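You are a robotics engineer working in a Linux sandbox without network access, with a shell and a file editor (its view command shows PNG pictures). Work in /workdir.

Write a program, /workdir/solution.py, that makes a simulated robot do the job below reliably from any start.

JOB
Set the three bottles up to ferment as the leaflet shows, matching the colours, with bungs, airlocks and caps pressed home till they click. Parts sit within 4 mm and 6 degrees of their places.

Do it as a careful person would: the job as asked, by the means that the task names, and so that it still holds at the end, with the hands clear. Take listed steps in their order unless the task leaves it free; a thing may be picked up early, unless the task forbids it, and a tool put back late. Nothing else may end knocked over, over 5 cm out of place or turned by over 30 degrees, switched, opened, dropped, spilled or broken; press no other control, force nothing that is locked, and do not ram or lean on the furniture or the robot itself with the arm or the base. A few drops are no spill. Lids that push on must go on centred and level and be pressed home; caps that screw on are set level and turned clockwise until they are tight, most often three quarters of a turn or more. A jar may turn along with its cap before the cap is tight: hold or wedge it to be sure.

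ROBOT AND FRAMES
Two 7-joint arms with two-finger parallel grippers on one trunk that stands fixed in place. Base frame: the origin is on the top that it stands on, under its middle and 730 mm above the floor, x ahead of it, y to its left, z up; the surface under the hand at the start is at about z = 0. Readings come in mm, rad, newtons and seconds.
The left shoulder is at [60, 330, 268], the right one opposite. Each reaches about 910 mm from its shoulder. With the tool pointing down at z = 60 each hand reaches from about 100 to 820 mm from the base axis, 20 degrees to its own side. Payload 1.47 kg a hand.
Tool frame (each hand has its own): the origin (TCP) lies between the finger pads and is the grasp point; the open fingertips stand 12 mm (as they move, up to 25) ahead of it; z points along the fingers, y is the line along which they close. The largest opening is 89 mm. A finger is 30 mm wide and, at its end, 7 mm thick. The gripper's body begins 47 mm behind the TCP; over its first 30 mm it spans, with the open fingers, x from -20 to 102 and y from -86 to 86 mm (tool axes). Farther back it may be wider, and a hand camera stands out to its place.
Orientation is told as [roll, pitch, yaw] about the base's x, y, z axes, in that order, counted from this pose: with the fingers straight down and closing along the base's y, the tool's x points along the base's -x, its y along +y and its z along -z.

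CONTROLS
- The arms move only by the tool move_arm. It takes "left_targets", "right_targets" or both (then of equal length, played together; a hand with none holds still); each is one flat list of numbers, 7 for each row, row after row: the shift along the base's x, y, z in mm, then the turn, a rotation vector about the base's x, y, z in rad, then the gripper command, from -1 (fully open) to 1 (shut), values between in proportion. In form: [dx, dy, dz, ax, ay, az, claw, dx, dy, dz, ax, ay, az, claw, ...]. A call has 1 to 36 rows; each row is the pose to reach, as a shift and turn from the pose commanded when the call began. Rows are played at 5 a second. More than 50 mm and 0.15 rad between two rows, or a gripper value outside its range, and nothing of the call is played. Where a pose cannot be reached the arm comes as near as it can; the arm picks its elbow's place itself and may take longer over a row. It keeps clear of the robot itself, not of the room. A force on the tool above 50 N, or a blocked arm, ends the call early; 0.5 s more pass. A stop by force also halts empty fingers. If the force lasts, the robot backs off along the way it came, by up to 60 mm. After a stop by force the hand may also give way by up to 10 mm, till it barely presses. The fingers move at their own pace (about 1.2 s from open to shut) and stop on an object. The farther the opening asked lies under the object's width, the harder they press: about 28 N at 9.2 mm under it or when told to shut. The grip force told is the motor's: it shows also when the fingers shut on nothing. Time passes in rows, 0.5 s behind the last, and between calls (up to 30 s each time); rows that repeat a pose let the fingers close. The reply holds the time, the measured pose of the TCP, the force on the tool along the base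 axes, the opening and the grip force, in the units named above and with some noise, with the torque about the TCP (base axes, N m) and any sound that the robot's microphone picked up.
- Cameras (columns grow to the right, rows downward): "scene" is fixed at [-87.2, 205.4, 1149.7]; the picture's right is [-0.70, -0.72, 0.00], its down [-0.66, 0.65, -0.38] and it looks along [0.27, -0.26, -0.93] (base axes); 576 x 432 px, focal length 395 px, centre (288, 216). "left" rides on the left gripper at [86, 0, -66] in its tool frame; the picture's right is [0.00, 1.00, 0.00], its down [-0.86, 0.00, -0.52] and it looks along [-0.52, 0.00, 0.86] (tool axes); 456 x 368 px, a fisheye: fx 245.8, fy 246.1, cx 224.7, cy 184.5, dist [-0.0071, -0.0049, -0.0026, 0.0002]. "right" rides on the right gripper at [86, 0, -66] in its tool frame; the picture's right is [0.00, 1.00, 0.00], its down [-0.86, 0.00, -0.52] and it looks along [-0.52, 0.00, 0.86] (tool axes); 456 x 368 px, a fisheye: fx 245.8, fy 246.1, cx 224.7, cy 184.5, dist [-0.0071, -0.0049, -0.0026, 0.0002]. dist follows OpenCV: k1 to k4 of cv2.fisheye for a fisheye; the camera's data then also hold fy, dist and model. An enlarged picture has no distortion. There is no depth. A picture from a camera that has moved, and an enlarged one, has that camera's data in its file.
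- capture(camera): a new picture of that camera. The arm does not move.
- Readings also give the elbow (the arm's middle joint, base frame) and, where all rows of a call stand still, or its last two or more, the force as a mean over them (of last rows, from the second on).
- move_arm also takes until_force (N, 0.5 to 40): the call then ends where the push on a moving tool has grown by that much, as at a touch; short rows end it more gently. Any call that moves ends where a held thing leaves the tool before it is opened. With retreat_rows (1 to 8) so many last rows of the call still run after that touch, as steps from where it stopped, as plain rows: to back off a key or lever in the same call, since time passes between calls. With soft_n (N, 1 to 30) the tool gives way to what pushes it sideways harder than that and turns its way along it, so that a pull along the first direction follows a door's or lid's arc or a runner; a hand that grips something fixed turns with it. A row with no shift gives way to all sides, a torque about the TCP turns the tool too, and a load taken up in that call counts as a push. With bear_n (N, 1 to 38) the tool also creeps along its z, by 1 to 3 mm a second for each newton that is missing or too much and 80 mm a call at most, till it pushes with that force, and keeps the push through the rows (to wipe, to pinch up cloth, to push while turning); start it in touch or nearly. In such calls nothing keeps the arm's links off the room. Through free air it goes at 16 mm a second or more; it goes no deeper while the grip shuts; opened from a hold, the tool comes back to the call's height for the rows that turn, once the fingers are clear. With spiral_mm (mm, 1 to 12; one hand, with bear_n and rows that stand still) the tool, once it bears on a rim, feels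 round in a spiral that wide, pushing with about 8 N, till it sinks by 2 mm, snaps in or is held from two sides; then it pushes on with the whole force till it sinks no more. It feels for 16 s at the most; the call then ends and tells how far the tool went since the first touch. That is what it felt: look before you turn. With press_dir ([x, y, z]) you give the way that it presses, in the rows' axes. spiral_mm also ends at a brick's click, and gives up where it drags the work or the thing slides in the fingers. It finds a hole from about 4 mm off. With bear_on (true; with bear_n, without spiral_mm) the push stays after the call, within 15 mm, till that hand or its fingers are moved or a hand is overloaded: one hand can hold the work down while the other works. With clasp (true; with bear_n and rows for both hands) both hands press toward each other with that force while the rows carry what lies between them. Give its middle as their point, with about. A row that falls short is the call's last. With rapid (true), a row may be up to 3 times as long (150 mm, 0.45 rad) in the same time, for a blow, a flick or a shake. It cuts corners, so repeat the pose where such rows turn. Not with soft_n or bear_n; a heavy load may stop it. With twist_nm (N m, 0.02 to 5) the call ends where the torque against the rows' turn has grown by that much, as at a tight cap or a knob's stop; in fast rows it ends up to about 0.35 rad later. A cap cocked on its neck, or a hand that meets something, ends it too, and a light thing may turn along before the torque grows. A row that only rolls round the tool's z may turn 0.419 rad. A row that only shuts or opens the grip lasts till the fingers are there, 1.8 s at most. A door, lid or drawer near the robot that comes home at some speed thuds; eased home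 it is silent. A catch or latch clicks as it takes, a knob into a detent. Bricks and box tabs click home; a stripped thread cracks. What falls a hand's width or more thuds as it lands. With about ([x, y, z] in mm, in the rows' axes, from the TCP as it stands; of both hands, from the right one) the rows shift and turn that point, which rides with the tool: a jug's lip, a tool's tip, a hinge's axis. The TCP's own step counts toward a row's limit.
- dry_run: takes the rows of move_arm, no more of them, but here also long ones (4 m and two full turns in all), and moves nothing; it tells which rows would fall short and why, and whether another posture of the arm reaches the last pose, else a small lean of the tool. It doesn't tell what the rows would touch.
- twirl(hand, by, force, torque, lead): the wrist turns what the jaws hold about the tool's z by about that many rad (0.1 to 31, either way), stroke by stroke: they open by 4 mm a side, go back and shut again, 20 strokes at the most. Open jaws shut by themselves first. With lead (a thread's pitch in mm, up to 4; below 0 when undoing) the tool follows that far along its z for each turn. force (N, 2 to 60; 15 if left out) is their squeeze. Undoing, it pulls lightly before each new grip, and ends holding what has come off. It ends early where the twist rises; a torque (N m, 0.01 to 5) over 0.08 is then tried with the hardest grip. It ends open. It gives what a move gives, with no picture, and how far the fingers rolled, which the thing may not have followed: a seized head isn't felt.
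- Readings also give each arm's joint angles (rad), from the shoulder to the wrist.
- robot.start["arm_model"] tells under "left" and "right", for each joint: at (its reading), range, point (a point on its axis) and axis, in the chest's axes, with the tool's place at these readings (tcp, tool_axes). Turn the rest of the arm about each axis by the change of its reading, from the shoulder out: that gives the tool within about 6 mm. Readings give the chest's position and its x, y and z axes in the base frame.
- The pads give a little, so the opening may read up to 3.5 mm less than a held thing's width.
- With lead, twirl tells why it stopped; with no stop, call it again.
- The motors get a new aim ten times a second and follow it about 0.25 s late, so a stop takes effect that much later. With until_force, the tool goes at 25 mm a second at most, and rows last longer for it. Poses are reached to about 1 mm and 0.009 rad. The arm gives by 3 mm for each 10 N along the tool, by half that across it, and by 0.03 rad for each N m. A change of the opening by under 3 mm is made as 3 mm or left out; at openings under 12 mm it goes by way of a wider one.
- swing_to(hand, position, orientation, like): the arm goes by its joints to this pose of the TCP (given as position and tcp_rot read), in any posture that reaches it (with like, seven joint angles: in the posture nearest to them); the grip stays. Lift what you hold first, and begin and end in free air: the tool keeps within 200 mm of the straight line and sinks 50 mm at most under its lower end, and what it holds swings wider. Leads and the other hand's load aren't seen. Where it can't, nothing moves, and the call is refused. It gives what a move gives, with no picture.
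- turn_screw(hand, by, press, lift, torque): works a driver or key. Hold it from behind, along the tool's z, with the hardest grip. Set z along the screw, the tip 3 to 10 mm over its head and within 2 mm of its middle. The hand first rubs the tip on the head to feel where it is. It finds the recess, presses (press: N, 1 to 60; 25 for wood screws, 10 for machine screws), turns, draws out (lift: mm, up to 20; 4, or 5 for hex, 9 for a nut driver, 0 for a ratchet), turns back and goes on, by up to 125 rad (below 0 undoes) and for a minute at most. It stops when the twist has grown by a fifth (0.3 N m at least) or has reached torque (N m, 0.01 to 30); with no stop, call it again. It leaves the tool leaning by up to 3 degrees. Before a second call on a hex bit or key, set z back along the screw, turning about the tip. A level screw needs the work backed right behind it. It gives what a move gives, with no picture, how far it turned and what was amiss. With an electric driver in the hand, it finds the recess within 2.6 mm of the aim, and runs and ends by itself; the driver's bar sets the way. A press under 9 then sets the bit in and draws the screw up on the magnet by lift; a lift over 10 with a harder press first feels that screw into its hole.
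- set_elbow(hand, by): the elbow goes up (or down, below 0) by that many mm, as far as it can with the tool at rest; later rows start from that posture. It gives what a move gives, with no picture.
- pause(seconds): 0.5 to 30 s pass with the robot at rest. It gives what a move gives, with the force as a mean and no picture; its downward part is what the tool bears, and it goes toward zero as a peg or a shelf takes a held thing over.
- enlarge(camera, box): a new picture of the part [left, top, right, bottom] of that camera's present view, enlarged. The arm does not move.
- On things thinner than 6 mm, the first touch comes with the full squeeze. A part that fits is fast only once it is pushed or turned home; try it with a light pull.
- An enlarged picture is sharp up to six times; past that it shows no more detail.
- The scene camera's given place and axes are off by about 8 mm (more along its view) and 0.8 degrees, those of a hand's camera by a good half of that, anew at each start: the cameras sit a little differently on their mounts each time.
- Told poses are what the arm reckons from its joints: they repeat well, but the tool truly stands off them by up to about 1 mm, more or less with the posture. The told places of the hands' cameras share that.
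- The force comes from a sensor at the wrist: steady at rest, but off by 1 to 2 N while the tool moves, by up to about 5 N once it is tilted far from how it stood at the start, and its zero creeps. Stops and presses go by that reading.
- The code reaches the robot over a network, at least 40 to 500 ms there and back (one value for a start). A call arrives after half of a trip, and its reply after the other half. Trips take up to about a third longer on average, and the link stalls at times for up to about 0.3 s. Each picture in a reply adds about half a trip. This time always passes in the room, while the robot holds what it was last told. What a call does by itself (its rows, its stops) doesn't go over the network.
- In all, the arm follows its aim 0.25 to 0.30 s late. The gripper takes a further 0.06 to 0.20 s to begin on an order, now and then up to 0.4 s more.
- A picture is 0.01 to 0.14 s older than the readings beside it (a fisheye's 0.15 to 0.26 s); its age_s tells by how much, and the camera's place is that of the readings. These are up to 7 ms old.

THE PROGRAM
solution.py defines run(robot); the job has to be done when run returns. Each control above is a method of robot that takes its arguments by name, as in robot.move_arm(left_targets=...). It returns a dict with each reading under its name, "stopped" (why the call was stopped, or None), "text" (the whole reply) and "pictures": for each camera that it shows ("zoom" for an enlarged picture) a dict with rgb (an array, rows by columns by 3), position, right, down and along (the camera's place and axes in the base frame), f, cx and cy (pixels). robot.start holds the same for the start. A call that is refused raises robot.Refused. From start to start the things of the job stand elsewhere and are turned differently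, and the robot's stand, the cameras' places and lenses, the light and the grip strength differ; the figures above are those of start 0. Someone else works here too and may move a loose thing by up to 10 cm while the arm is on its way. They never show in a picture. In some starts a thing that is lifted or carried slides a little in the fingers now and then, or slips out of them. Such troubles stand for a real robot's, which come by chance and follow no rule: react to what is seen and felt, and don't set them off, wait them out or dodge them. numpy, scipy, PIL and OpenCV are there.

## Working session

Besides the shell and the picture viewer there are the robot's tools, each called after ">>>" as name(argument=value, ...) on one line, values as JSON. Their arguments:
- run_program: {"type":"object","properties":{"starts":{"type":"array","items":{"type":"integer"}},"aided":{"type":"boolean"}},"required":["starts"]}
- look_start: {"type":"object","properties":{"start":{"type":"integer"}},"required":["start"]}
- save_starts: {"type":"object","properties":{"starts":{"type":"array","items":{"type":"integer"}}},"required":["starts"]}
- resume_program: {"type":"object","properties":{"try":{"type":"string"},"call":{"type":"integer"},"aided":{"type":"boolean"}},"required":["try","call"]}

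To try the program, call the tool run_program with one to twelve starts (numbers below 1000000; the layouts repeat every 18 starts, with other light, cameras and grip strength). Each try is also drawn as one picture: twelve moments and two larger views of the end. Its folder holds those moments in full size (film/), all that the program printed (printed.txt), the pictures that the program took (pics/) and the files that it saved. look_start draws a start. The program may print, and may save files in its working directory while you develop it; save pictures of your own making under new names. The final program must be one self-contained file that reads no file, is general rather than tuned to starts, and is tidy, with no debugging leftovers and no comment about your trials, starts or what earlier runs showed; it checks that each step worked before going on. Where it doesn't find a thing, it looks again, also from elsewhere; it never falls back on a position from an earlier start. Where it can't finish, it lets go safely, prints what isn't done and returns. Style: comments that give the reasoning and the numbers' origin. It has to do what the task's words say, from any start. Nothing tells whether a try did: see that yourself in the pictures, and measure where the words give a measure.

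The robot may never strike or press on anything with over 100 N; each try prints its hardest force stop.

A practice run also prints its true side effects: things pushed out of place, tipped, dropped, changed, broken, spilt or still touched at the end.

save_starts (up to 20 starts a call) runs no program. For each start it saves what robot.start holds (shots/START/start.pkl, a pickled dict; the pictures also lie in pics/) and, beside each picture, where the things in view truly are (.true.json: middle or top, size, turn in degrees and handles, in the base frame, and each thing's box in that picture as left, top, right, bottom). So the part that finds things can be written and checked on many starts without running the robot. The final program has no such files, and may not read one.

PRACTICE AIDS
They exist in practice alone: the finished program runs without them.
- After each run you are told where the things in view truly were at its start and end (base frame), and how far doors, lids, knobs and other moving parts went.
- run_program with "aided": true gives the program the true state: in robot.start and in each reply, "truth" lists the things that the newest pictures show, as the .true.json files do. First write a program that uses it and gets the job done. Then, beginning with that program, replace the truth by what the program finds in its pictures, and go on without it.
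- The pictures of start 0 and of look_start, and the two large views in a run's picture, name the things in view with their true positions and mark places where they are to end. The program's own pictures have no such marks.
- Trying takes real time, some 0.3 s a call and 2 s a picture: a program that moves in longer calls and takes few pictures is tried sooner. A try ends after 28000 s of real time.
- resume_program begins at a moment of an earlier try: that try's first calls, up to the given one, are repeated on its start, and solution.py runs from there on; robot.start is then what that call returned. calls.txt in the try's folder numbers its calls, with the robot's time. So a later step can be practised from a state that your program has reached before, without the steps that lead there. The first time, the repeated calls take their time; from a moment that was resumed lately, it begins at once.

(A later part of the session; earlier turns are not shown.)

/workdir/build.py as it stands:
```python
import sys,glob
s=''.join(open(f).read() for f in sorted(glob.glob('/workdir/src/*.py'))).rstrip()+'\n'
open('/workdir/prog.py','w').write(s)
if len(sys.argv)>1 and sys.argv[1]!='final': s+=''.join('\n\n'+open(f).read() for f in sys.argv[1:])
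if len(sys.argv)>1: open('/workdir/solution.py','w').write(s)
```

>>> run_program(starts=[365,367,369,370,371], aided=false)

```text
start 365: the program ran to its end; ended at 937 s after 552 calls; force stops 0; side effects: none; picture: runs/034_start365/film.png
truly, at the start (base frame, mm): plum wine bottle middle [531.0, 393.0, 75.0], turned -102.0 degrees; airlock float middle [492.0, -38.0, 24.0], turned 33.0 degrees; cider bottle middle [287.0, 200.0, 75.0], turned -99.0 degrees; airlock float middle [296.0, -166.0, 24.0], turned -15.0 degrees; gooseberry wine bottle middle [301.0, 329.0, 75.0], turned 115.0 degrees; airlock float middle [297.0, 102.0, 24.0], turned 58.0 degrees; thermometer middle [380.0, -425.0, 84.0], turned -90.0 degrees; purple bung middle [404.0, 213.0, 15.0], turned 87.0 degrees; airlock middle [469.0, -237.0, 16.0], turned -144.0 degrees; dust cap middle [500.0, -115.0, 8.0], turned -47.0 degrees; yellow bung middle [258.0, -54.0, 15.0], turned -126.0 degrees; airlock middle [492.0, -336.0, 16.0], turned -33.0 degrees; dust cap middle [453.0, -306.0, 8.0], turned -73.0 degrees; green bung middle [176.0, -45.0, 15.0], turned 7.0 degrees; airlock middle [246.0, -306.0, 16.0], turned 67.0 degrees; dust cap middle [266.0, -403.0, 8.0], turned 122.0 degrees
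truly, at the end (base frame, mm): plum wine bottle middle [391.0, 105.0, 93.0], turned -105.0 degrees; airlock float middle [392.0, 0.0, 213.0], turned 18.0 degrees; cider bottle middle [390.0, -1.0, 93.0], turned -110.0 degrees; airlock float middle [391.0, 104.0, 213.0], turned 0.0 degrees; gooseberry wine bottle middle [389.0, -106.0, 93.0], turned 70.0 degrees; airlock float middle [391.0, -104.0, 213.0], turned -78.0 degrees; thermometer middle [389.0, -170.0, 90.0], turned -135.0 degrees; purple bung middle [391.0, 105.0, 169.0], turned 15.0 degrees; airlock middle [389.0, -106.0, 201.0], turned -16.0 degrees; dust cap middle [391.0, 105.0, 238.0], turned 178.0 degrees; yellow bung middle [390.0, -1.0, 169.0], turned -65.0 degrees; airlock middle [391.0, 105.0, 201.0], turned -11.0 degrees; dust cap middle [389.0, -106.0, 238.0], turned -74.0 degrees; green bung middle [389.0, -106.0, 169.0], turned 24.0 degrees; airlock middle [390.0, -1.0, 201.0], turned 32.0 degrees; dust cap middle [390.0, -1.0, 238.0], turned 137.0 degrees
taking the cider bottle to the yellow ring
taking the plum bottle to the purple ring
taking the gooseberry bottle to the green ring
taking the yellow bung to the yellow ring
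taking the green bung to the green ring
taking the purple bung to the purple ring
taking the airlock to the green ring
taking the airlock to the purple ring
taking the airlock aside
taking the airlock to the yellow ring
taking the float to the purple ring
taking the float to the yellow ring
taking the float to the green ring
taking the cap to the green ring
taking the cap to the purple ring
taking the cap to the yellow ring
taking the thermometer to the socket
done

start 367: the program ran to its end; ended at 1240 s after 767 calls; force stops 0; side effects: none; picture: runs/034_start367/film.png
truly, at the start (base frame, mm): plum wine bottle middle [566.0, 128.0, 75.0], turned 35.0 degrees; airlock float middle [171.0, -273.0, 24.0], turned -42.0 degrees; cider bottle middle [166.0, 127.0, 75.0], turned 178.0 degrees; airlock float middle [294.0, 150.0, 24.0], turned 178.0 degrees; gooseberry wine bottle middle [596.0, 259.0, 75.0], turned -58.0 degrees; airlock float middle [284.0, -351.0, 24.0], turned 70.0 degrees; thermometer middle [364.0, -447.0, 84.0], turned -90.0 degrees; purple bung middle [268.0, 350.0, 15.0], turned -166.0 degrees; airlock middle [206.0, -354.0, 31.0], turned 34.0 degrees; dust cap middle [494.0, -114.0, 8.0], turned 3.0 degrees; yellow bung middle [154.0, -83.0, 15.0], turned 87.0 degrees; airlock middle [500.0, -35.0, 16.0], turned -57.0 degrees; dust cap middle [477.0, -299.0, 8.0], turned 13.0 degrees; green bung middle [575.0, 12.0, 15.0], turned 151.0 degrees; airlock middle [402.0, -99.0, 57.0], turned 136.0 degrees; dust cap middle [197.0, -361.0, 8.0], turned 35.0 degrees
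truly, at the end (base frame, mm): plum wine bottle middle [391.0, 105.0, 93.0], turned 35.0 degrees; airlock float middle [392.0, 104.0, 213.0], turned 3.0 degrees; cider bottle middle [391.0, 1.0, 93.0], turned 104.0 degrees; airlock float middle [393.0, -1.0, 213.0], turned -10.0 degrees; gooseberry wine bottle middle [390.0, -105.0, 93.0], turned -103.0 degrees; airlock float middle [389.0, -104.0, 213.0], turned 175.0 degrees; thermometer middle [390.0, -170.0, 90.0], turned -120.0 degrees; purple bung middle [391.0, 105.0, 169.0], turned -135.0 degrees; airlock middle [390.0, -105.0, 201.0], turned 175.0 degrees; dust cap middle [391.0, 105.0, 238.0], turned -42.0 degrees; yellow bung middle [391.0, 1.0, 169.0], turned 56.0 degrees; airlock middle [391.0, 105.0, 201.0], turned 88.0 degrees; dust cap middle [391.0, 1.0, 238.0], turned 104.0 degrees; green bung middle [390.0, -105.0, 169.0], turned 105.0 degrees; airlock middle [391.0, 1.0, 201.0], turned 49.0 degrees; dust cap middle [390.0, -105.0, 238.0], turned 81.0 degrees
taking the airlock aside
taking the plum bottle to the purple ring
taking the gooseberry bottle to the green ring
taking the cider bottle to the yellow ring
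stopped in row 5 (right hand): the held thing left the tool
taking the cider bottle to the yellow ring
taking the green bung to the green ring
taking the yellow bung to the yellow ring
taking the purple bung to the purple ring
taking the airlock to the yellow ring
taking the airlock to the green ring
the right arm fell short of a pose
taking the airlock to the purple ring
taking the airlock aside
taking the airlock to the green ring
taking the float to the yellow ring
taking the float to the green ring
taking the float to the purple ring
taking the cap to the green ring
the cap is not where it was
taking the cap to the yellow ring
taking the cap to the purple ring
taking the cap to the green ring
taking the thermometer to the socket
done

start 369: the program ran to its end; ended at 927 s after 597 calls; force stops 0; side effects: none; picture: runs/034_start369/film.png
truly, at the start (base frame, mm): plum wine bottle middle [219.0, 620.0, 75.0], turned 156.0 degrees; airlock float middle [141.0, -26.0, 24.0], turned 132.0 degrees; cider bottle middle [272.0, 419.0, 75.0], turned -92.0 degrees; airlock float middle [428.0, 252.0, 24.0], turned -15.0 degrees; gooseberry wine bottle middle [171.0, 514.0, 75.0], turned 12.0 degrees; airlock float middle [83.0, 45.0, 24.0], turned -7.0 degrees; thermometer middle [280.0, -275.0, 84.0], turned -90.0 degrees; purple bung middle [431.0, 371.0, 15.0], turned 179.0 degrees; airlock middle [336.0, 204.0, 34.0], turned -6.0 degrees; dust cap middle [418.0, 156.0, 8.0], turned -119.0 degrees; yellow bung middle [521.0, 174.0, 15.0], turned -70.0 degrees; airlock middle [219.0, -99.0, 16.0], turned -21.0 degrees; dust cap middle [84.0, -189.0, 8.0], turned -50.0 degrees; green bung middle [175.0, 246.0, 15.0], turned -154.0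 degrees; airlock middle [359.0, -113.0, 16.0], turned 2.0 degrees; dust cap middle [412.0, -108.0, 8.0], turned -30.0 degrees
truly, at the end (base frame, mm): plum wine bottle middle [291.0, 255.0, 93.0], turned 96.0 degrees; airlock float middle [291.0, 150.0, 213.0], turned 131.0 degrees; cider bottle middle [290.0, 150.0, 93.0], turned -167.0 degrees; airlock float middle [291.0, 254.0, 213.0], turned -58.0 degrees; gooseberry wine bottle middle [290.0, 45.0, 93.0], turned -123.0 degrees; airlock float middle [289.0, 43.0, 213.0], turned -40.0 degrees; thermometer middle [290.0, -20.0, 90.0], turned 135.0 degrees; purple bung middle [291.0, 255.0, 169.0], turned -168.0 degrees; airlock middle [291.0, 255.0, 201.0], turned 49.0 degrees; dust cap middle [290.0, 45.0, 238.0], turned -148.0 degrees; yellow bung middle [290.0, 150.0, 169.0], turned -115.0 degrees; airlock middle [290.0, 45.0, 201.0], turned -34.0 degrees; dust cap middle [291.0, 255.0, 238.0], turned -36.0 degrees; green bung middle [290.0, 45.0, 169.0], turned -95.0 degrees; airlock middle [290.0, 150.0, 201.0], turned -117.0 degrees; dust cap middle [290.0, 150.0, 238.0], turned 45.0 degrees
taking the airlock aside
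taking the plum bottle to the purple ring
taking the cider bottle to the yellow ring
taking the gooseberry bottle to the green ring
taking the yellow bung to the yellow ring
taking the purple bung to the purple ring
taking the green bung to the green ring
taking the airlock to the purple ring
taking the airlock to the yellow ring
taking the airlock aside
taking the airlock to the green ring
taking the float to the purple ring
taking the float to the yellow ring
taking the float to the green ring
taking the cap to the green ring
taking the cap to the yellow ring
taking the cap to the purple ring
taking the thermometer to the socket
done

start 370: the program ran to its end; ended at 1130 s after 733 calls; force stops 0; side effects: none; picture: runs/034_start370/film.png
truly, at the start (base frame, mm): plum wine bottle middle [484.0, 314.0, 75.0], turned 108.0 degrees; airlock float middle [476.0, -23.0, 24.0], turned 20.0 degrees; cider bottle middle [289.0, 403.0, 75.0], turned 167.0 degrees; airlock float middle [266.0, 206.0, 24.0], turned -145.0 degrees; gooseberry wine bottle middle [616.0, 310.0, 75.0], turned -109.0 degrees; airlock float middle [227.0, 295.0, 24.0], turned -18.0 degrees; thermometer middle [319.0, -222.0, 84.0], turned -91.0 degrees; purple bung middle [220.0, 508.0, 15.0], turned -129.0 degrees; airlock middle [237.0, 129.0, 16.0], turned 37.0 degrees; dust cap middle [177.0, -248.0, 8.0], turned -118.0 degrees; yellow bung middle [173.0, 248.0, 15.0], turned 67.0 degrees; airlock middle [300.0, 58.0, 16.0], turned 145.0 degrees; dust cap middle [491.0, 136.0, 8.0], turned -26.0 degrees; green bung middle [344.0, 531.0, 15.0], turned -135.0 degrees; airlock middle [325.0, -277.0, 16.0], turned -137.0 degrees; dust cap middle [206.0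, 8.0, 8.0], turned 7.0 degrees
truly, at the end (base frame, mm): plum wine bottle middle [391.0, 305.0, 93.0], turned 108.0 degrees; airlock float middle [391.0, 305.0, 213.0], turned 93.0 degrees; cider bottle middle [391.0, 200.0, 93.0], turned 167.0 degrees; airlock float middle [391.0, 95.0, 213.0], turned 100.0 degrees; gooseberry wine bottle middle [390.0, 95.0, 93.0], turned -168.0 degrees; airlock float middle [392.0, 200.0, 213.0], turned -60.0 degrees; thermometer middle [390.0, 30.0, 90.0], turned 164.0 degrees; purple bung middle [391.0, 305.0, 169.0], turned -125.0 degrees; airlock middle [391.0, 200.0, 201.0], turned -11.0 degrees; dust cap middle [391.0, 200.0, 238.0], turned -159.0 degrees; yellow bung middle [391.0, 200.0, 169.0], turned 97.0 degrees; airlock middle [391.0, 305.0, 201.0], turned -101.0 degrees; dust cap middle [391.0, 305.0, 238.0], turned -112.0 degrees; green bung middle [390.0, 95.0, 169.0], turned 172.0 degrees; airlock middle [390.0, 95.0, 201.0], turned -18.0 degrees; dust cap middle [390.0, 95.0, 238.0], turned -68.0 degrees
taking the plum bottle to the purple ring
taking the gooseberry bottle to the green ring
taking the cider bottle to the yellow ring
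taking the green bung to the green ring
stopped (left hand): the held thing left the tool
taking the purple bung to the purple ring
taking the yellow bung to the yellow ring
taking the green bung aside
taking the green bung to the green ring
taking the airlock to the green ring
taking the airlock aside
taking the airlock to the purple ring
taking the airlock aside
taking the airlock to the yellow ring
taking the float to the purple ring
taking the float to the green ring
taking the float to the yellow ring
taking the cap to the green ring
taking the cap to the purple ring
stopped in row 5 (left hand): the held thing left the tool
taking the cap to the purple ring
taking the cap to the yellow ring
taking the thermometer to the socket
done

start 371: the program ran to its end; ended at 761 s after 540 calls; force stops 0; side effects: none; picture: runs/034_start371/film.png
truly, at the start (base frame, mm): plum wine bottle middle [403.0, 338.0, 75.0], turned 167.0 degrees; airlock float middle [243.0, -1.0, 24.0], turned -93.0 degrees; cider bottle middle [180.0, 391.0, 75.0], turned -97.0 degrees; airlock float middle [593.0, 35.0, 24.0], turned -72.0 degrees; gooseberry wine bottle middle [65.0, 218.0, 75.0], turned -121.0 degrees; airlock float middle [313.0, -171.0, 24.0], turned 56.0 degrees; thermometer middle [500.0, -319.0, 84.0], turned -81.0 degrees; purple bung middle [296.0, 251.0, 15.0], turned 105.0 degrees; airlock middle [333.0, -411.0, 16.0], turned -126.0 degrees; dust cap middle [581.0, 108.0, 8.0], turned 72.0 degrees; yellow bung middle [191.0, 137.0, 15.0], turned -16.0 degrees; airlock middle [170.0, -81.0, 16.0], turned -81.0 degrees; dust cap middle [127.0, -40.0, 8.0], turned -8.0 degrees; green bung middle [305.0, 160.0, 15.0], turned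 -172.0 degrees; airlock middle [422.0, -217.0, 16.0], turned 77.0 degrees; dust cap middle [270.0, -234.0, 8.0], turned 167.0 degrees
truly, at the end (base frame, mm): plum wine bottle middle [391.0, 204.0, 93.0], turned 166.0 degrees; airlock float middle [391.0, -4.0, 213.0], turned -48.0 degrees; cider bottle middle [389.0, 100.0, 93.0], turned -112.0 degrees; airlock float middle [390.0, 100.0, 213.0], turned -163.0 degrees; gooseberry wine bottle middle [391.0, -5.0, 93.0], turned -19.0 degrees; airlock float middle [392.0, 205.0, 213.0], turned 57.0 degrees; thermometer middle [390.0, -70.0, 90.0], turned -126.0 degrees; purple bung middle [391.0, 204.0, 169.0], turned 80.0 degrees; airlock middle [389.0, 100.0, 201.0], turned -132.0 degrees; dust cap middle [391.0, 204.0, 238.0], turned 87.0 degrees; yellow bung middle [389.0, 100.0, 169.0], turned -16.0 degrees; airlock middle [391.0, -5.0, 201.0], turned 110.0 degrees; dust cap middle [391.0, -5.0, 238.0], turned 37.0 degrees; green bung middle [391.0, -5.0, 169.0], turned 23.0 degrees; airlock middle [391.0, 204.0, 201.0], turned 60.0 degrees; dust cap middle [389.0, 100.0, 238.0], turned 167.0 degrees
taking the plum bottle to the purple ring
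taking the cider bottle to the yellow ring
taking the gooseberry bottle to the green ring
taking the yellow bung to the yellow ring
taking the green bung to the green ring
taking the purple bung to the purple ring
taking the airlock to the yellow ring
taking the airlock to the purple ring
taking the airlock to the green ring
taking the float to the green ring
taking the float to the purple ring
taking the float to the yellow ring
taking the cap to the yellow ring
taking the cap to the purple ring
taking the cap to the green ring
taking the thermometer to the socket
done
```

```bash
cd /workdir && ls && python3 build.py final && wc solution.py && tail -n 60 solution.py | cut -c1-160 && python3 -c "import solution; print('ok')" && awk 'length>100' solution.py | wc -l && grep -n -i -E "trial|start [0-9]|earlier run|debug|open\(|pickle|truth" solution.py | head -20
```

```text
__pycache__
build.py
cam0.py
col0.py
dl.py
e1.py
e10.py
e2.py
e3.py
e4.py
e5.py
e6.py
e7.py
e8.py
e9.py
ed.py
exp.py
fit0.py
kin0.py
lib0.py
m1.py
mont.py
mounts.pkl
o1.txt
o2.txt
ovl.py
p1.py
p2.py
p3.py
p4.py
pics
prog.py
runs
shots
show.sh
shw.py
solution.py
src
src_v1
src_v2
start0
stl.py
sup.py
sv.py
t1.py
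t10.py
t11.py
t12.py
t13.py
t14.py
t15.py
t16.py
t17.py
t18.py
t19.py
t2.py
t20.py
t21.py
t22.py
t23.py
t24.py
t25.py
t26.py
t27.py
t28.py
t29.py
t3.py
t30.py
t31.py
t32.py
t33.py
t34.py
t35.py
t36.py
t37.py
t38.py
t39.py
t4.py
t40.py
t41.py
t42.py
t43.py
t44.py
t45.py
t46.py
t47.py
t5.py
t6.py
t7.py
t8.py
t9.py
tail_col.py
tail_dev.py
tail_dry.py
tail_exp.py
tail_open.py
tw.py
v
v.png
  2388  14271 114575 solution.py
                    arm.set_opening(min(arm.opening + 2 * GAP, FULL_OPENING))
            self.rise(arm)
            if holds:
                self.approach(arm, self.current.pick)
                self.set_down(self.current, self.current.part)
            arm.set_opening(FULL_OPENING)

    def left_to_do(self):
        if self.scene is None:
            return ["everything, as the top could not be surveyed"]
        unplaced = sum(self.scene.undone(), [])
        return ([f"pressing the {part.kind.name} till it clicks" for part in self.scene.unpressed()]
                + [f"taking the {kind.name} {PLACES[i]}" for kind, i in unplaced])

    def work(self):
        """Go on step by step; after a mishap, look at the top again, each time from elsewhere."""
        upset, stale, mishaps, least = False, True, 0, np.inf
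        for _ in range(MOST_STEPS):
            try:
                if upset:
                    self.recover()
                    upset = False
                if stale:
                    self.survey((mishaps + 1) % 3 - 1)
                    stale = False
                elif not self.step():
                    return
            except Mishap as mishap:
                print(mishap)
                blocked = isinstance(mishap, Blocked)
                if self.current and not (upset or stale):  # a slip says little against a move
                    self.scene.failed.append((self.current, 9 if blocked else 3))
                upset, mishaps = True, mishaps + 1
                stale |= not blocked or mishaps % 3 == 0
            if self.scene and len(sum(self.scene.undone(), [])) < least:
                mishaps, least = 0, len(sum(self.scene.undone(), []))
            if mishaps >= PATIENCE:
                return

    def finish(self):
        """Put down whatever is held, and take the hands away."""
        with suppress(Mishap):
            self.recover()
        for arm in self.arms:
            with suppress(Mishap):
                if arm.load:  # it could not be put back: lower it till it rests on something
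                    arm.way_out = arm.position[2]
                    arm.move(arm.position - UP * (arm.carried().heights[0] + 5), until_force=4)
                    self.let_go(self.current)
                self.travel(arm, arm.parked)


def run(robot):
    job = Job(robot)
    try:
        job.work()
    finally:
        job.finish()
        left = job.left_to_do()
        print("not done: " + "; ".join(left) if left else "done")
ok
0
1313:        near, trials = free & (length(points - place) < 20), []
1317:                trials.append(group[which.flat[(scores * near).argmax()]].moved(own_place))
1318:        part, trust = recognise(trials, plans.views, bench, missed)
1363:def recognise(trials, views, bench, missed=(), lead=0.03):
1370:    def rated(trial):
1371:        part, support = measure(trial, nearest_views(views, trial, 5), bench)
1374:    part, trust = max(map(rated, trials), key=lambda found: found[1])
```

>>> run_program(starts=[414,420,422,426,427])

```text
start 414: the program ran to its end; ended at 902 s after 604 calls; force stops 0; side effects: none; picture: runs/035_start414/film.png
truly, at the start (base frame, mm): plum wine bottle middle [511.0, 117.0, 75.0], turned 16.0 degrees; airlock float middle [276.0, -287.0, 24.0], turned 114.0 degrees; cider bottle middle [562.0, 345.0, 75.0], turned 63.0 degrees; airlock float middle [132.0, 186.0, 24.0], turned -118.0 degrees; gooseberry wine bottle middle [220.0, 167.0, 75.0], turned -90.0 degrees; airlock float middle [429.0, -25.0, 24.0], turned 80.0 degrees; thermometer middle [362.0, -478.0, 84.0], turned -88.0 degrees; purple bung middle [294.0, 287.0, 15.0], turned -39.0 degrees; airlock middle [245.0, -476.0, 16.0], turned -13.0 degrees; dust cap middle [186.0, -169.0, 8.0], turned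 47.0 degrees; yellow bung middle [201.0, 75.0, 15.0], turned 17.0 degrees; airlock middle [302.0, -110.0, 34.0], turned 88.0 degrees; dust cap middle [69.0, -62.0, 8.0], turned 95.0 degrees; green bung middle [467.0, 31.0, 15.0], turned -120.0 degrees; airlock middle [381.0, -204.0, 34.0], turned -78.0 degrees; dust cap middle [85.0, -237.0, 8.0], turned -38.0 degrees
truly, at the end (base frame, mm): plum wine bottle middle [340.0, 54.0, 93.0], turned 2.0 degrees; airlock float middle [340.0, -48.0, 213.0], turned 84.0 degrees; cider bottle middle [339.0, -50.0, 93.0], turned 48.0 degrees; airlock float middle [342.0, -155.0, 213.0], turned -107.0 degrees; gooseberry wine bottle middle [340.0, -155.0, 93.0], turned -90.0 degrees; airlock float middle [341.0, 53.0, 213.0], turned 20.0 degrees; thermometer middle [339.0, -220.0, 90.0], turned -103.0 degrees; purple bung middle [340.0, 54.0, 169.0], turned -68.0 degrees; airlock middle [339.0, -50.0, 201.0], turned -12.0 degrees; dust cap middle [339.0, -50.0, 238.0], turned 122.0 degrees; yellow bung middle [339.0, -50.0, 169.0], turned -13.0 degrees; airlock middle [340.0, 54.0, 201.0], turned 49.0 degrees; dust cap middle [340.0, 54.0, 238.0], turned -10.0 degrees; green bung middle [340.0, -155.0, 169.0], turned -149.0 degrees; airlock middle [340.0, -155.0, 201.0], turned -42.0 degrees; dust cap middle [340.0, -155.0, 238.0], turned -53.0 degrees
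taking the airlock aside
taking the airlock aside
taking the plum bottle to the purple ring
taking the cider bottle to the yellow ring
taking the gooseberry bottle to the green ring
taking the yellow bung to the yellow ring
taking the green bung to the green ring
taking the purple bung to the purple ring
taking the airlock to the purple ring
taking the airlock to the yellow ring
taking the airlock to the green ring
taking the float to the purple ring
taking the float to the green ring
taking the float to the yellow ring
taking the cap to the yellow ring
taking the cap to the purple ring
taking the cap aside
taking the cap to the green ring
taking the thermometer to the socket
done

start 420: the program ran to its end; ended at 847 s after 568 calls; force stops 0; side effects: none; picture: runs/035_start420/film.png
truly, at the start (base frame, mm): plum wine bottle middle [426.0, 446.0, 75.0], turned -178.0 degrees; airlock float middle [194.0, -96.0, 24.0], turned 53.0 degrees; cider bottle middle [481.0, 323.0, 75.0], turned -93.0 degrees; airlock float middle [181.0, 111.0, 24.0], turned -18.0 degrees; gooseberry wine bottle middle [648.0, 274.0, 75.0], turned 87.0 degrees; airlock float middle [260.0, 179.0, 24.0], turned 163.0 degrees; thermometer middle [457.0, -351.0, 84.0], turned -74.0 degrees; purple bung middle [527.0, 221.0, 15.0], turned 156.0 degrees; airlock middle [155.0, -146.0, 16.0], turned -134.0 degrees; dust cap middle [222.0, 7.0, 8.0], turned -156.0 degrees; yellow bung middle [490.0, 19.0, 15.0], turned 116.0 degrees; airlock middle [335.0, -172.0, 16.0], turned -144.0 degrees; dust cap middle [293.0, -154.0, 8.0], turned 52.0 degrees; green bung middle [195.0, 271.0, 15.0], turned 163.0 degrees; airlock middle [464.0, -166.0, 16.0], turned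 73.0 degrees; dust cap middle [249.0, 127.0, 8.0], turned -100.0 degrees
truly, at the end (base frame, mm): plum wine bottle middle [391.0, 205.0, 93.0], turned -177.0 degrees; airlock float middle [392.0, 205.0, 213.0], turned 70.0 degrees; cider bottle middle [390.0, 100.0, 93.0], turned -107.0 degrees; airlock float middle [390.0, 100.0, 213.0], turned -16.0 degrees; gooseberry wine bottle middle [391.0, -5.0, 93.0], turned 57.0 degrees; airlock float middle [391.0, -4.0, 213.0], turned 88.0 degrees; thermometer middle [389.0, -70.0, 90.0], turned -89.0 degrees; purple bung middle [391.0, 205.0, 169.0], turned 156.0 degrees; airlock middle [391.0, 205.0, 201.0], turned -39.0 degrees; dust cap middle [390.0, 100.0, 238.0], turned -171.0 degrees; yellow bung middle [390.0, 100.0, 169.0], turned 56.0 degrees; airlock middle [391.0, -5.0, 201.0], turned 27.0 degrees; dust cap middle [391.0, 205.0, 238.0], turned 22.0 degrees; green bung middle [391.0, -5.0, 169.0], turned 163.0 degrees; airlock middle [390.0, 100.0, 201.0], turned 11.0 degrees; dust cap middle [391.0, -5.0, 238.0], turned -160.0 degrees
taking the plum bottle to the purple ring
taking the cider bottle to the yellow ring
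taking the gooseberry bottle to the green ring
taking the purple bung to the purple ring
taking the yellow bung to the yellow ring
taking the green bung to the green ring
taking the airlock to the purple ring
taking the airlock to the green ring
taking the airlock aside
taking the airlock to the yellow ring
taking the float to the purple ring
taking the float to the green ring
taking the float to the yellow ring
taking the cap to the green ring
taking the cap to the yellow ring
taking the cap to the purple ring
taking the thermometer to the socket
done

start 422: the program ran to its end; ended at 846 s after 562 calls; force stops 0; side effects: none; picture: runs/035_start422/film.png
truly, at the start (base frame, mm): plum wine bottle middle [175.0, 197.0, 75.0], turned -166.0 degrees; airlock float middle [460.0, -99.0, 24.0], turned 135.0 degrees; cider bottle middle [197.0, 294.0, 75.0], turned 151.0 degrees; airlock float middle [303.0, -140.0, 24.0], turned -44.0 degrees; gooseberry wine bottle middle [408.0, 256.0, 75.0], turned -150.0 degrees; airlock float middle [106.0, -36.0, 24.0], turned 150.0 degrees; thermometer middle [426.0, -480.0, 84.0], turned -93.0 degrees; purple bung middle [586.0, 30.0, 15.0], turned -54.0 degrees; airlock middle [248.0, -301.0, 16.0], turned -49.0 degrees; dust cap middle [269.0, -6.0, 8.0], turned 173.0 degrees; yellow bung middle [502.0, 20.0, 15.0], turned -26.0 degrees; airlock middle [439.0, -190.0, 33.0], turned 121.0 degrees; dust cap middle [395.0, -549.0, 8.0], turned -17.0 degrees; green bung middle [145.0, -171.0, 15.0], turned 89.0 degrees; airlock middle [362.0, -280.0, 16.0], turned -77.0 degrees; dust cap middle [182.0, -443.0, 8.0], turned -8.0 degrees
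truly, at the end (base frame, mm): plum wine bottle middle [391.0, 55.0, 93.0], turned -91.0 degrees; airlock float middle [391.0, -155.0, 213.0], turned 106.0 degrees; cider bottle middle [390.0, -51.0, 93.0], turned 31.0 degrees; airlock float middle [390.0, 55.0, 213.0], turned -77.0 degrees; gooseberry wine bottle middle [390.0, -156.0, 93.0], turned -150.0 degrees; airlock float middle [389.0, -52.0, 213.0], turned -2.0 degrees; thermometer middle [389.0, -220.0, 90.0], turned 176.0 degrees; purple bung middle [391.0, 55.0, 169.0], turned -54.0 degrees; airlock middle [390.0, -51.0, 201.0], turned -119.0 degrees; dust cap middle [391.0, 55.0, 238.0], turned -127.0 degrees; yellow bung middle [390.0, -51.0, 169.0], turned -85.0 degrees; airlock middle [391.0, 55.0, 201.0], turned -101.0 degrees; dust cap middle [390.0, -51.0, 238.0], turned 58.0 degrees; green bung middle [390.0, -156.0, 169.0], turned 135.0 degrees; airlock middle [390.0, -156.0, 201.0], turned 73.0 degrees; dust cap middle [390.0, -156.0, 238.0], turned 7.0 degrees
taking the airlock aside
taking the gooseberry bottle to the green ring
taking the plum bottle to the purple ring
taking the cider bottle to the yellow ring
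taking the purple bung to the purple ring
taking the yellow bung to the yellow ring
taking the green bung to the green ring
taking the airlock to the purple ring
taking the airlock to the yellow ring
taking the airlock aside
taking the airlock to the green ring
taking the float to the purple ring
taking the float to the yellow ring
taking the float to the green ring
taking the cap to the purple ring
taking the cap to the yellow ring
taking the cap to the green ring
taking the thermometer to the socket
done

start 426: the program ran to its end; ended at 925 s after 626 calls; force stops 0; side effects: none; picture: runs/035_start426/film.png
truly, at the start (base frame, mm): plum wine bottle middle [543.0, 201.0, 75.0], turned -22.0 degrees; airlock float middle [465.0, 119.0, 24.0], turned -124.0 degrees; cider bottle middle [502.0, 488.0, 75.0], turned -92.0 degrees; airlock float middle [108.0, -60.0, 24.0], turned -124.0 degrees; gooseberry wine bottle middle [241.0, 385.0, 75.0], turned -43.0 degrees; airlock float middle [212.0, 230.0, 24.0], turned 79.0 degrees; thermometer middle [334.0, -216.0, 84.0], turned -86.0 degrees; purple bung middle [352.0, 504.0, 15.0], turned 158.0 degrees; airlock middle [488.0, 54.0, 16.0], turned 41.0 degrees; dust cap middle [149.0, -173.0, 8.0], turned -15.0 degrees; yellow bung middle [307.0, 183.0, 15.0], turned -65.0 degrees; airlock middle [471.0, -89.0, 16.0], turned 120.0 degrees; dust cap middle [165.0, 84.0, 8.0], turned -141.0 degrees; green bung middle [288.0, 116.0, 15.0], turned 58.0 degrees; airlock middle [500.0, -34.0, 16.0], turned 173.0 degrees; dust cap middle [478.0, -284.0, 8.0], turned 129.0 degrees
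truly, at the end (base frame, mm): plum wine bottle middle [391.0, 305.0, 93.0], turned -7.0 degrees; airlock float middle [391.0, 307.0, 213.0], turned -139.0 degrees; cider bottle middle [390.0, 200.0, 93.0], turned -93.0 degrees; airlock float middle [390.0, 200.0, 213.0], turned -63.0 degrees; gooseberry wine bottle middle [391.0, 95.0, 93.0], turned -74.0 degrees; airlock float middle [390.0, 95.0, 213.0], turned 95.0 degrees; thermometer middle [389.0, 30.0, 90.0], turned 169.0 degrees; purple bung middle [391.0, 305.0, 169.0], turned 143.0 degrees; airlock middle [390.0, 200.0, 201.0], turned -13.0 degrees; dust cap middle [390.0, 200.0, 238.0], turned -30.0 degrees; yellow bung middle [390.0, 200.0, 169.0], turned -81.0 degrees; airlock middle [391.0, 305.0, 201.0], turned 4.0 degrees; dust cap middle [391.0, 305.0, 238.0], turned -81.0 degrees; green bung middle [391.0, 95.0, 169.0], turned -2.0 degrees; airlock middle [391.0, 95.0, 201.0], turned -17.0 degrees; dust cap middle [391.0, 95.0, 238.0], turned -141.0 degrees
taking the cider bottle to the yellow ring
taking the plum bottle to the purple ring
taking the gooseberry bottle to the green ring
taking the purple bung to the purple ring
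taking the green bung to the green ring
taking the yellow bung to the yellow ring
taking the airlock to the green ring
taking the airlock to the purple ring
the airlock is not where it was
taking the airlock to the purple ring
taking the airlock aside
taking the airlock to the yellow ring
taking the float to the yellow ring
taking the float to the purple ring
taking the float to the green ring
taking the cap to the green ring
taking the cap to the purple ring
taking the cap to the yellow ring
taking the thermometer to the socket
done

start 427: the program ran to its end; ended at 1197 s after 687 calls; force stops 0; side effects: none; picture: runs/035_start427/film.png
truly, at the start (base frame, mm): plum wine bottle middle [484.0, 178.0, 75.0], turned -113.0 degrees; airlock float middle [310.0, -218.0, 24.0], turned 64.0 degrees; cider bottle middle [419.0, 400.0, 75.0], turned -80.0 degrees; airlock float middle [503.0, 91.0, 24.0], turned -103.0 degrees; gooseberry wine bottle middle [508.0, 479.0, 75.0], turned 175.0 degrees; airlock float middle [222.0, 172.0, 24.0], turned -108.0 degrees; thermometer middle [449.0, -431.0, 84.0], turned -71.0 degrees; purple bung middle [286.0, 44.0, 15.0], turned -123.0 degrees; airlock middle [474.0, -112.0, 16.0], turned -7.0 degrees; dust cap middle [476.0, -176.0, 8.0], turned -9.0 degrees; yellow bung middle [289.0, 304.0, 15.0], turned 67.0 degrees; airlock middle [206.0, 86.0, 16.0], turned 87.0 degrees; dust cap middle [177.0, 23.0, 8.0], turned 41.0 degrees; green bung middle [215.0, 311.0, 15.0], turned -134.0 degrees; airlock middle [283.0, -316.0, 16.0], turned -87.0 degrees; dust cap middle [225.0, -228.0, 8.0], turned -52.0 degrees
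truly, at the end (base frame, mm): plum wine bottle middle [390.0, 105.0, 93.0], turned -128.0 degrees; airlock float middle [392.0, 106.0, 213.0], turned -164.0 degrees; cider bottle middle [390.0, 0.0, 93.0], turned -79.0 degrees; airlock float middle [389.0, 1.0, 213.0], turned -58.0 degrees; gooseberry wine bottle middle [390.0, -105.0, 93.0], turned 161.0 degrees; airlock float middle [390.0, -104.0, 213.0], turned -107.0 degrees; thermometer middle [390.0, -171.0, 90.0], turned 169.0 degrees; purple bung middle [390.0, 105.0, 169.0], turned 148.0 degrees; airlock middle [390.0, 0.0, 201.0], turned -9.0 degrees; dust cap middle [390.0, -105.0, 238.0], turned -100.0 degrees; yellow bung middle [390.0, 0.0, 169.0], turned 52.0 degrees; airlock middle [390.0, 105.0, 201.0], turned -64.0 degrees; dust cap middle [390.0, 0.0, 238.0], turned 130.0 degrees; green bung middle [390.0, -105.0, 169.0], turned 15.0 degrees; airlock middle [390.0, -105.0, 201.0], turned 178.0 degrees; dust cap middle [390.0, 105.0, 238.0], turned -52.0 degrees
taking the cider bottle to the yellow ring
taking the plum bottle to the purple ring
taking the gooseberry bottle to the green ring
taking the purple bung to the purple ring
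taking the yellow bung to the yellow ring
taking the green bung to the green ring
stopped (right hand): the held thing left the tool
taking the green bung aside
taking the green bung to the green ring
taking the airlock to the yellow ring
taking the airlock to the purple ring
taking the airlock aside
taking the airlock to the green ring
taking the float to the green ring
taking the float to the yellow ring
taking the float to the purple ring
taking the cap to the yellow ring
taking the cap to the purple ring
taking the cap to the green ring
taking the thermometer to the socket
done
```

```bash
cd /workdir && md5sum solution.py && ls runs | tail -n 8 && ls runs/035_start414
```

```text
7dab75d27be34339812f3fc3e6c3ecb6  solution.py
034_start369
034_start370
034_start371
035_start414
035_start420
035_start422
035_start426
035_start427
calls.txt
film
film.png
pics
printed.txt
solution.py
```

View /workdir/runs/035_start427/film.png

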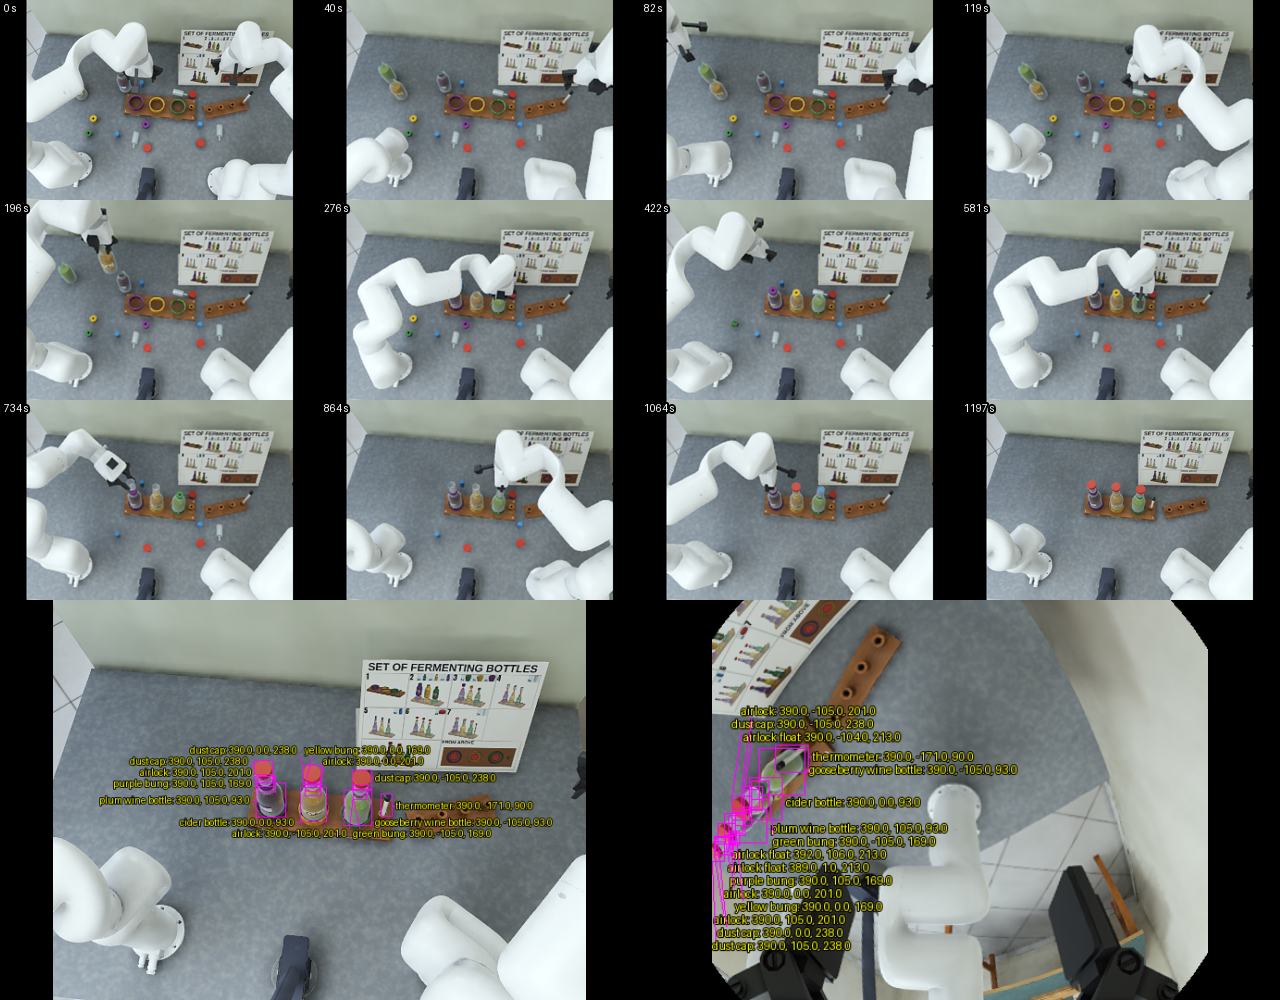

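```bash
cd /workdir; md5sum runs/035_start427/solution.py; grep -n -i -E "left the tool" runs/035_start427/calls.txt | cut -c1-300; n=$(grep -n -i "left the tool" runs/035_start427/calls.txt | head -1 | cut -d: -f1); if [ -n "$n" ]; then sed -n "$((n-12)),$((n+6))p" runs/035_start427/calls.txt | cut -c1-220; else head -5 runs/035_start427/calls.txt | cut -c1-220; fi; grep -n "stopped" src/*.py | cut -c1-160
```

```text
7dab75d27be34339812f3fc3e6c3ecb6  runs/035_start427/solution.py
1 1.2 s move_arm
2 2.8 s move_arm
3 4.5 s set_elbow
4 8.8 s swing_to
5 12.6 s swing_to
src/d_arm.py:244:        stop, self.still = reply["stopped"], False
```

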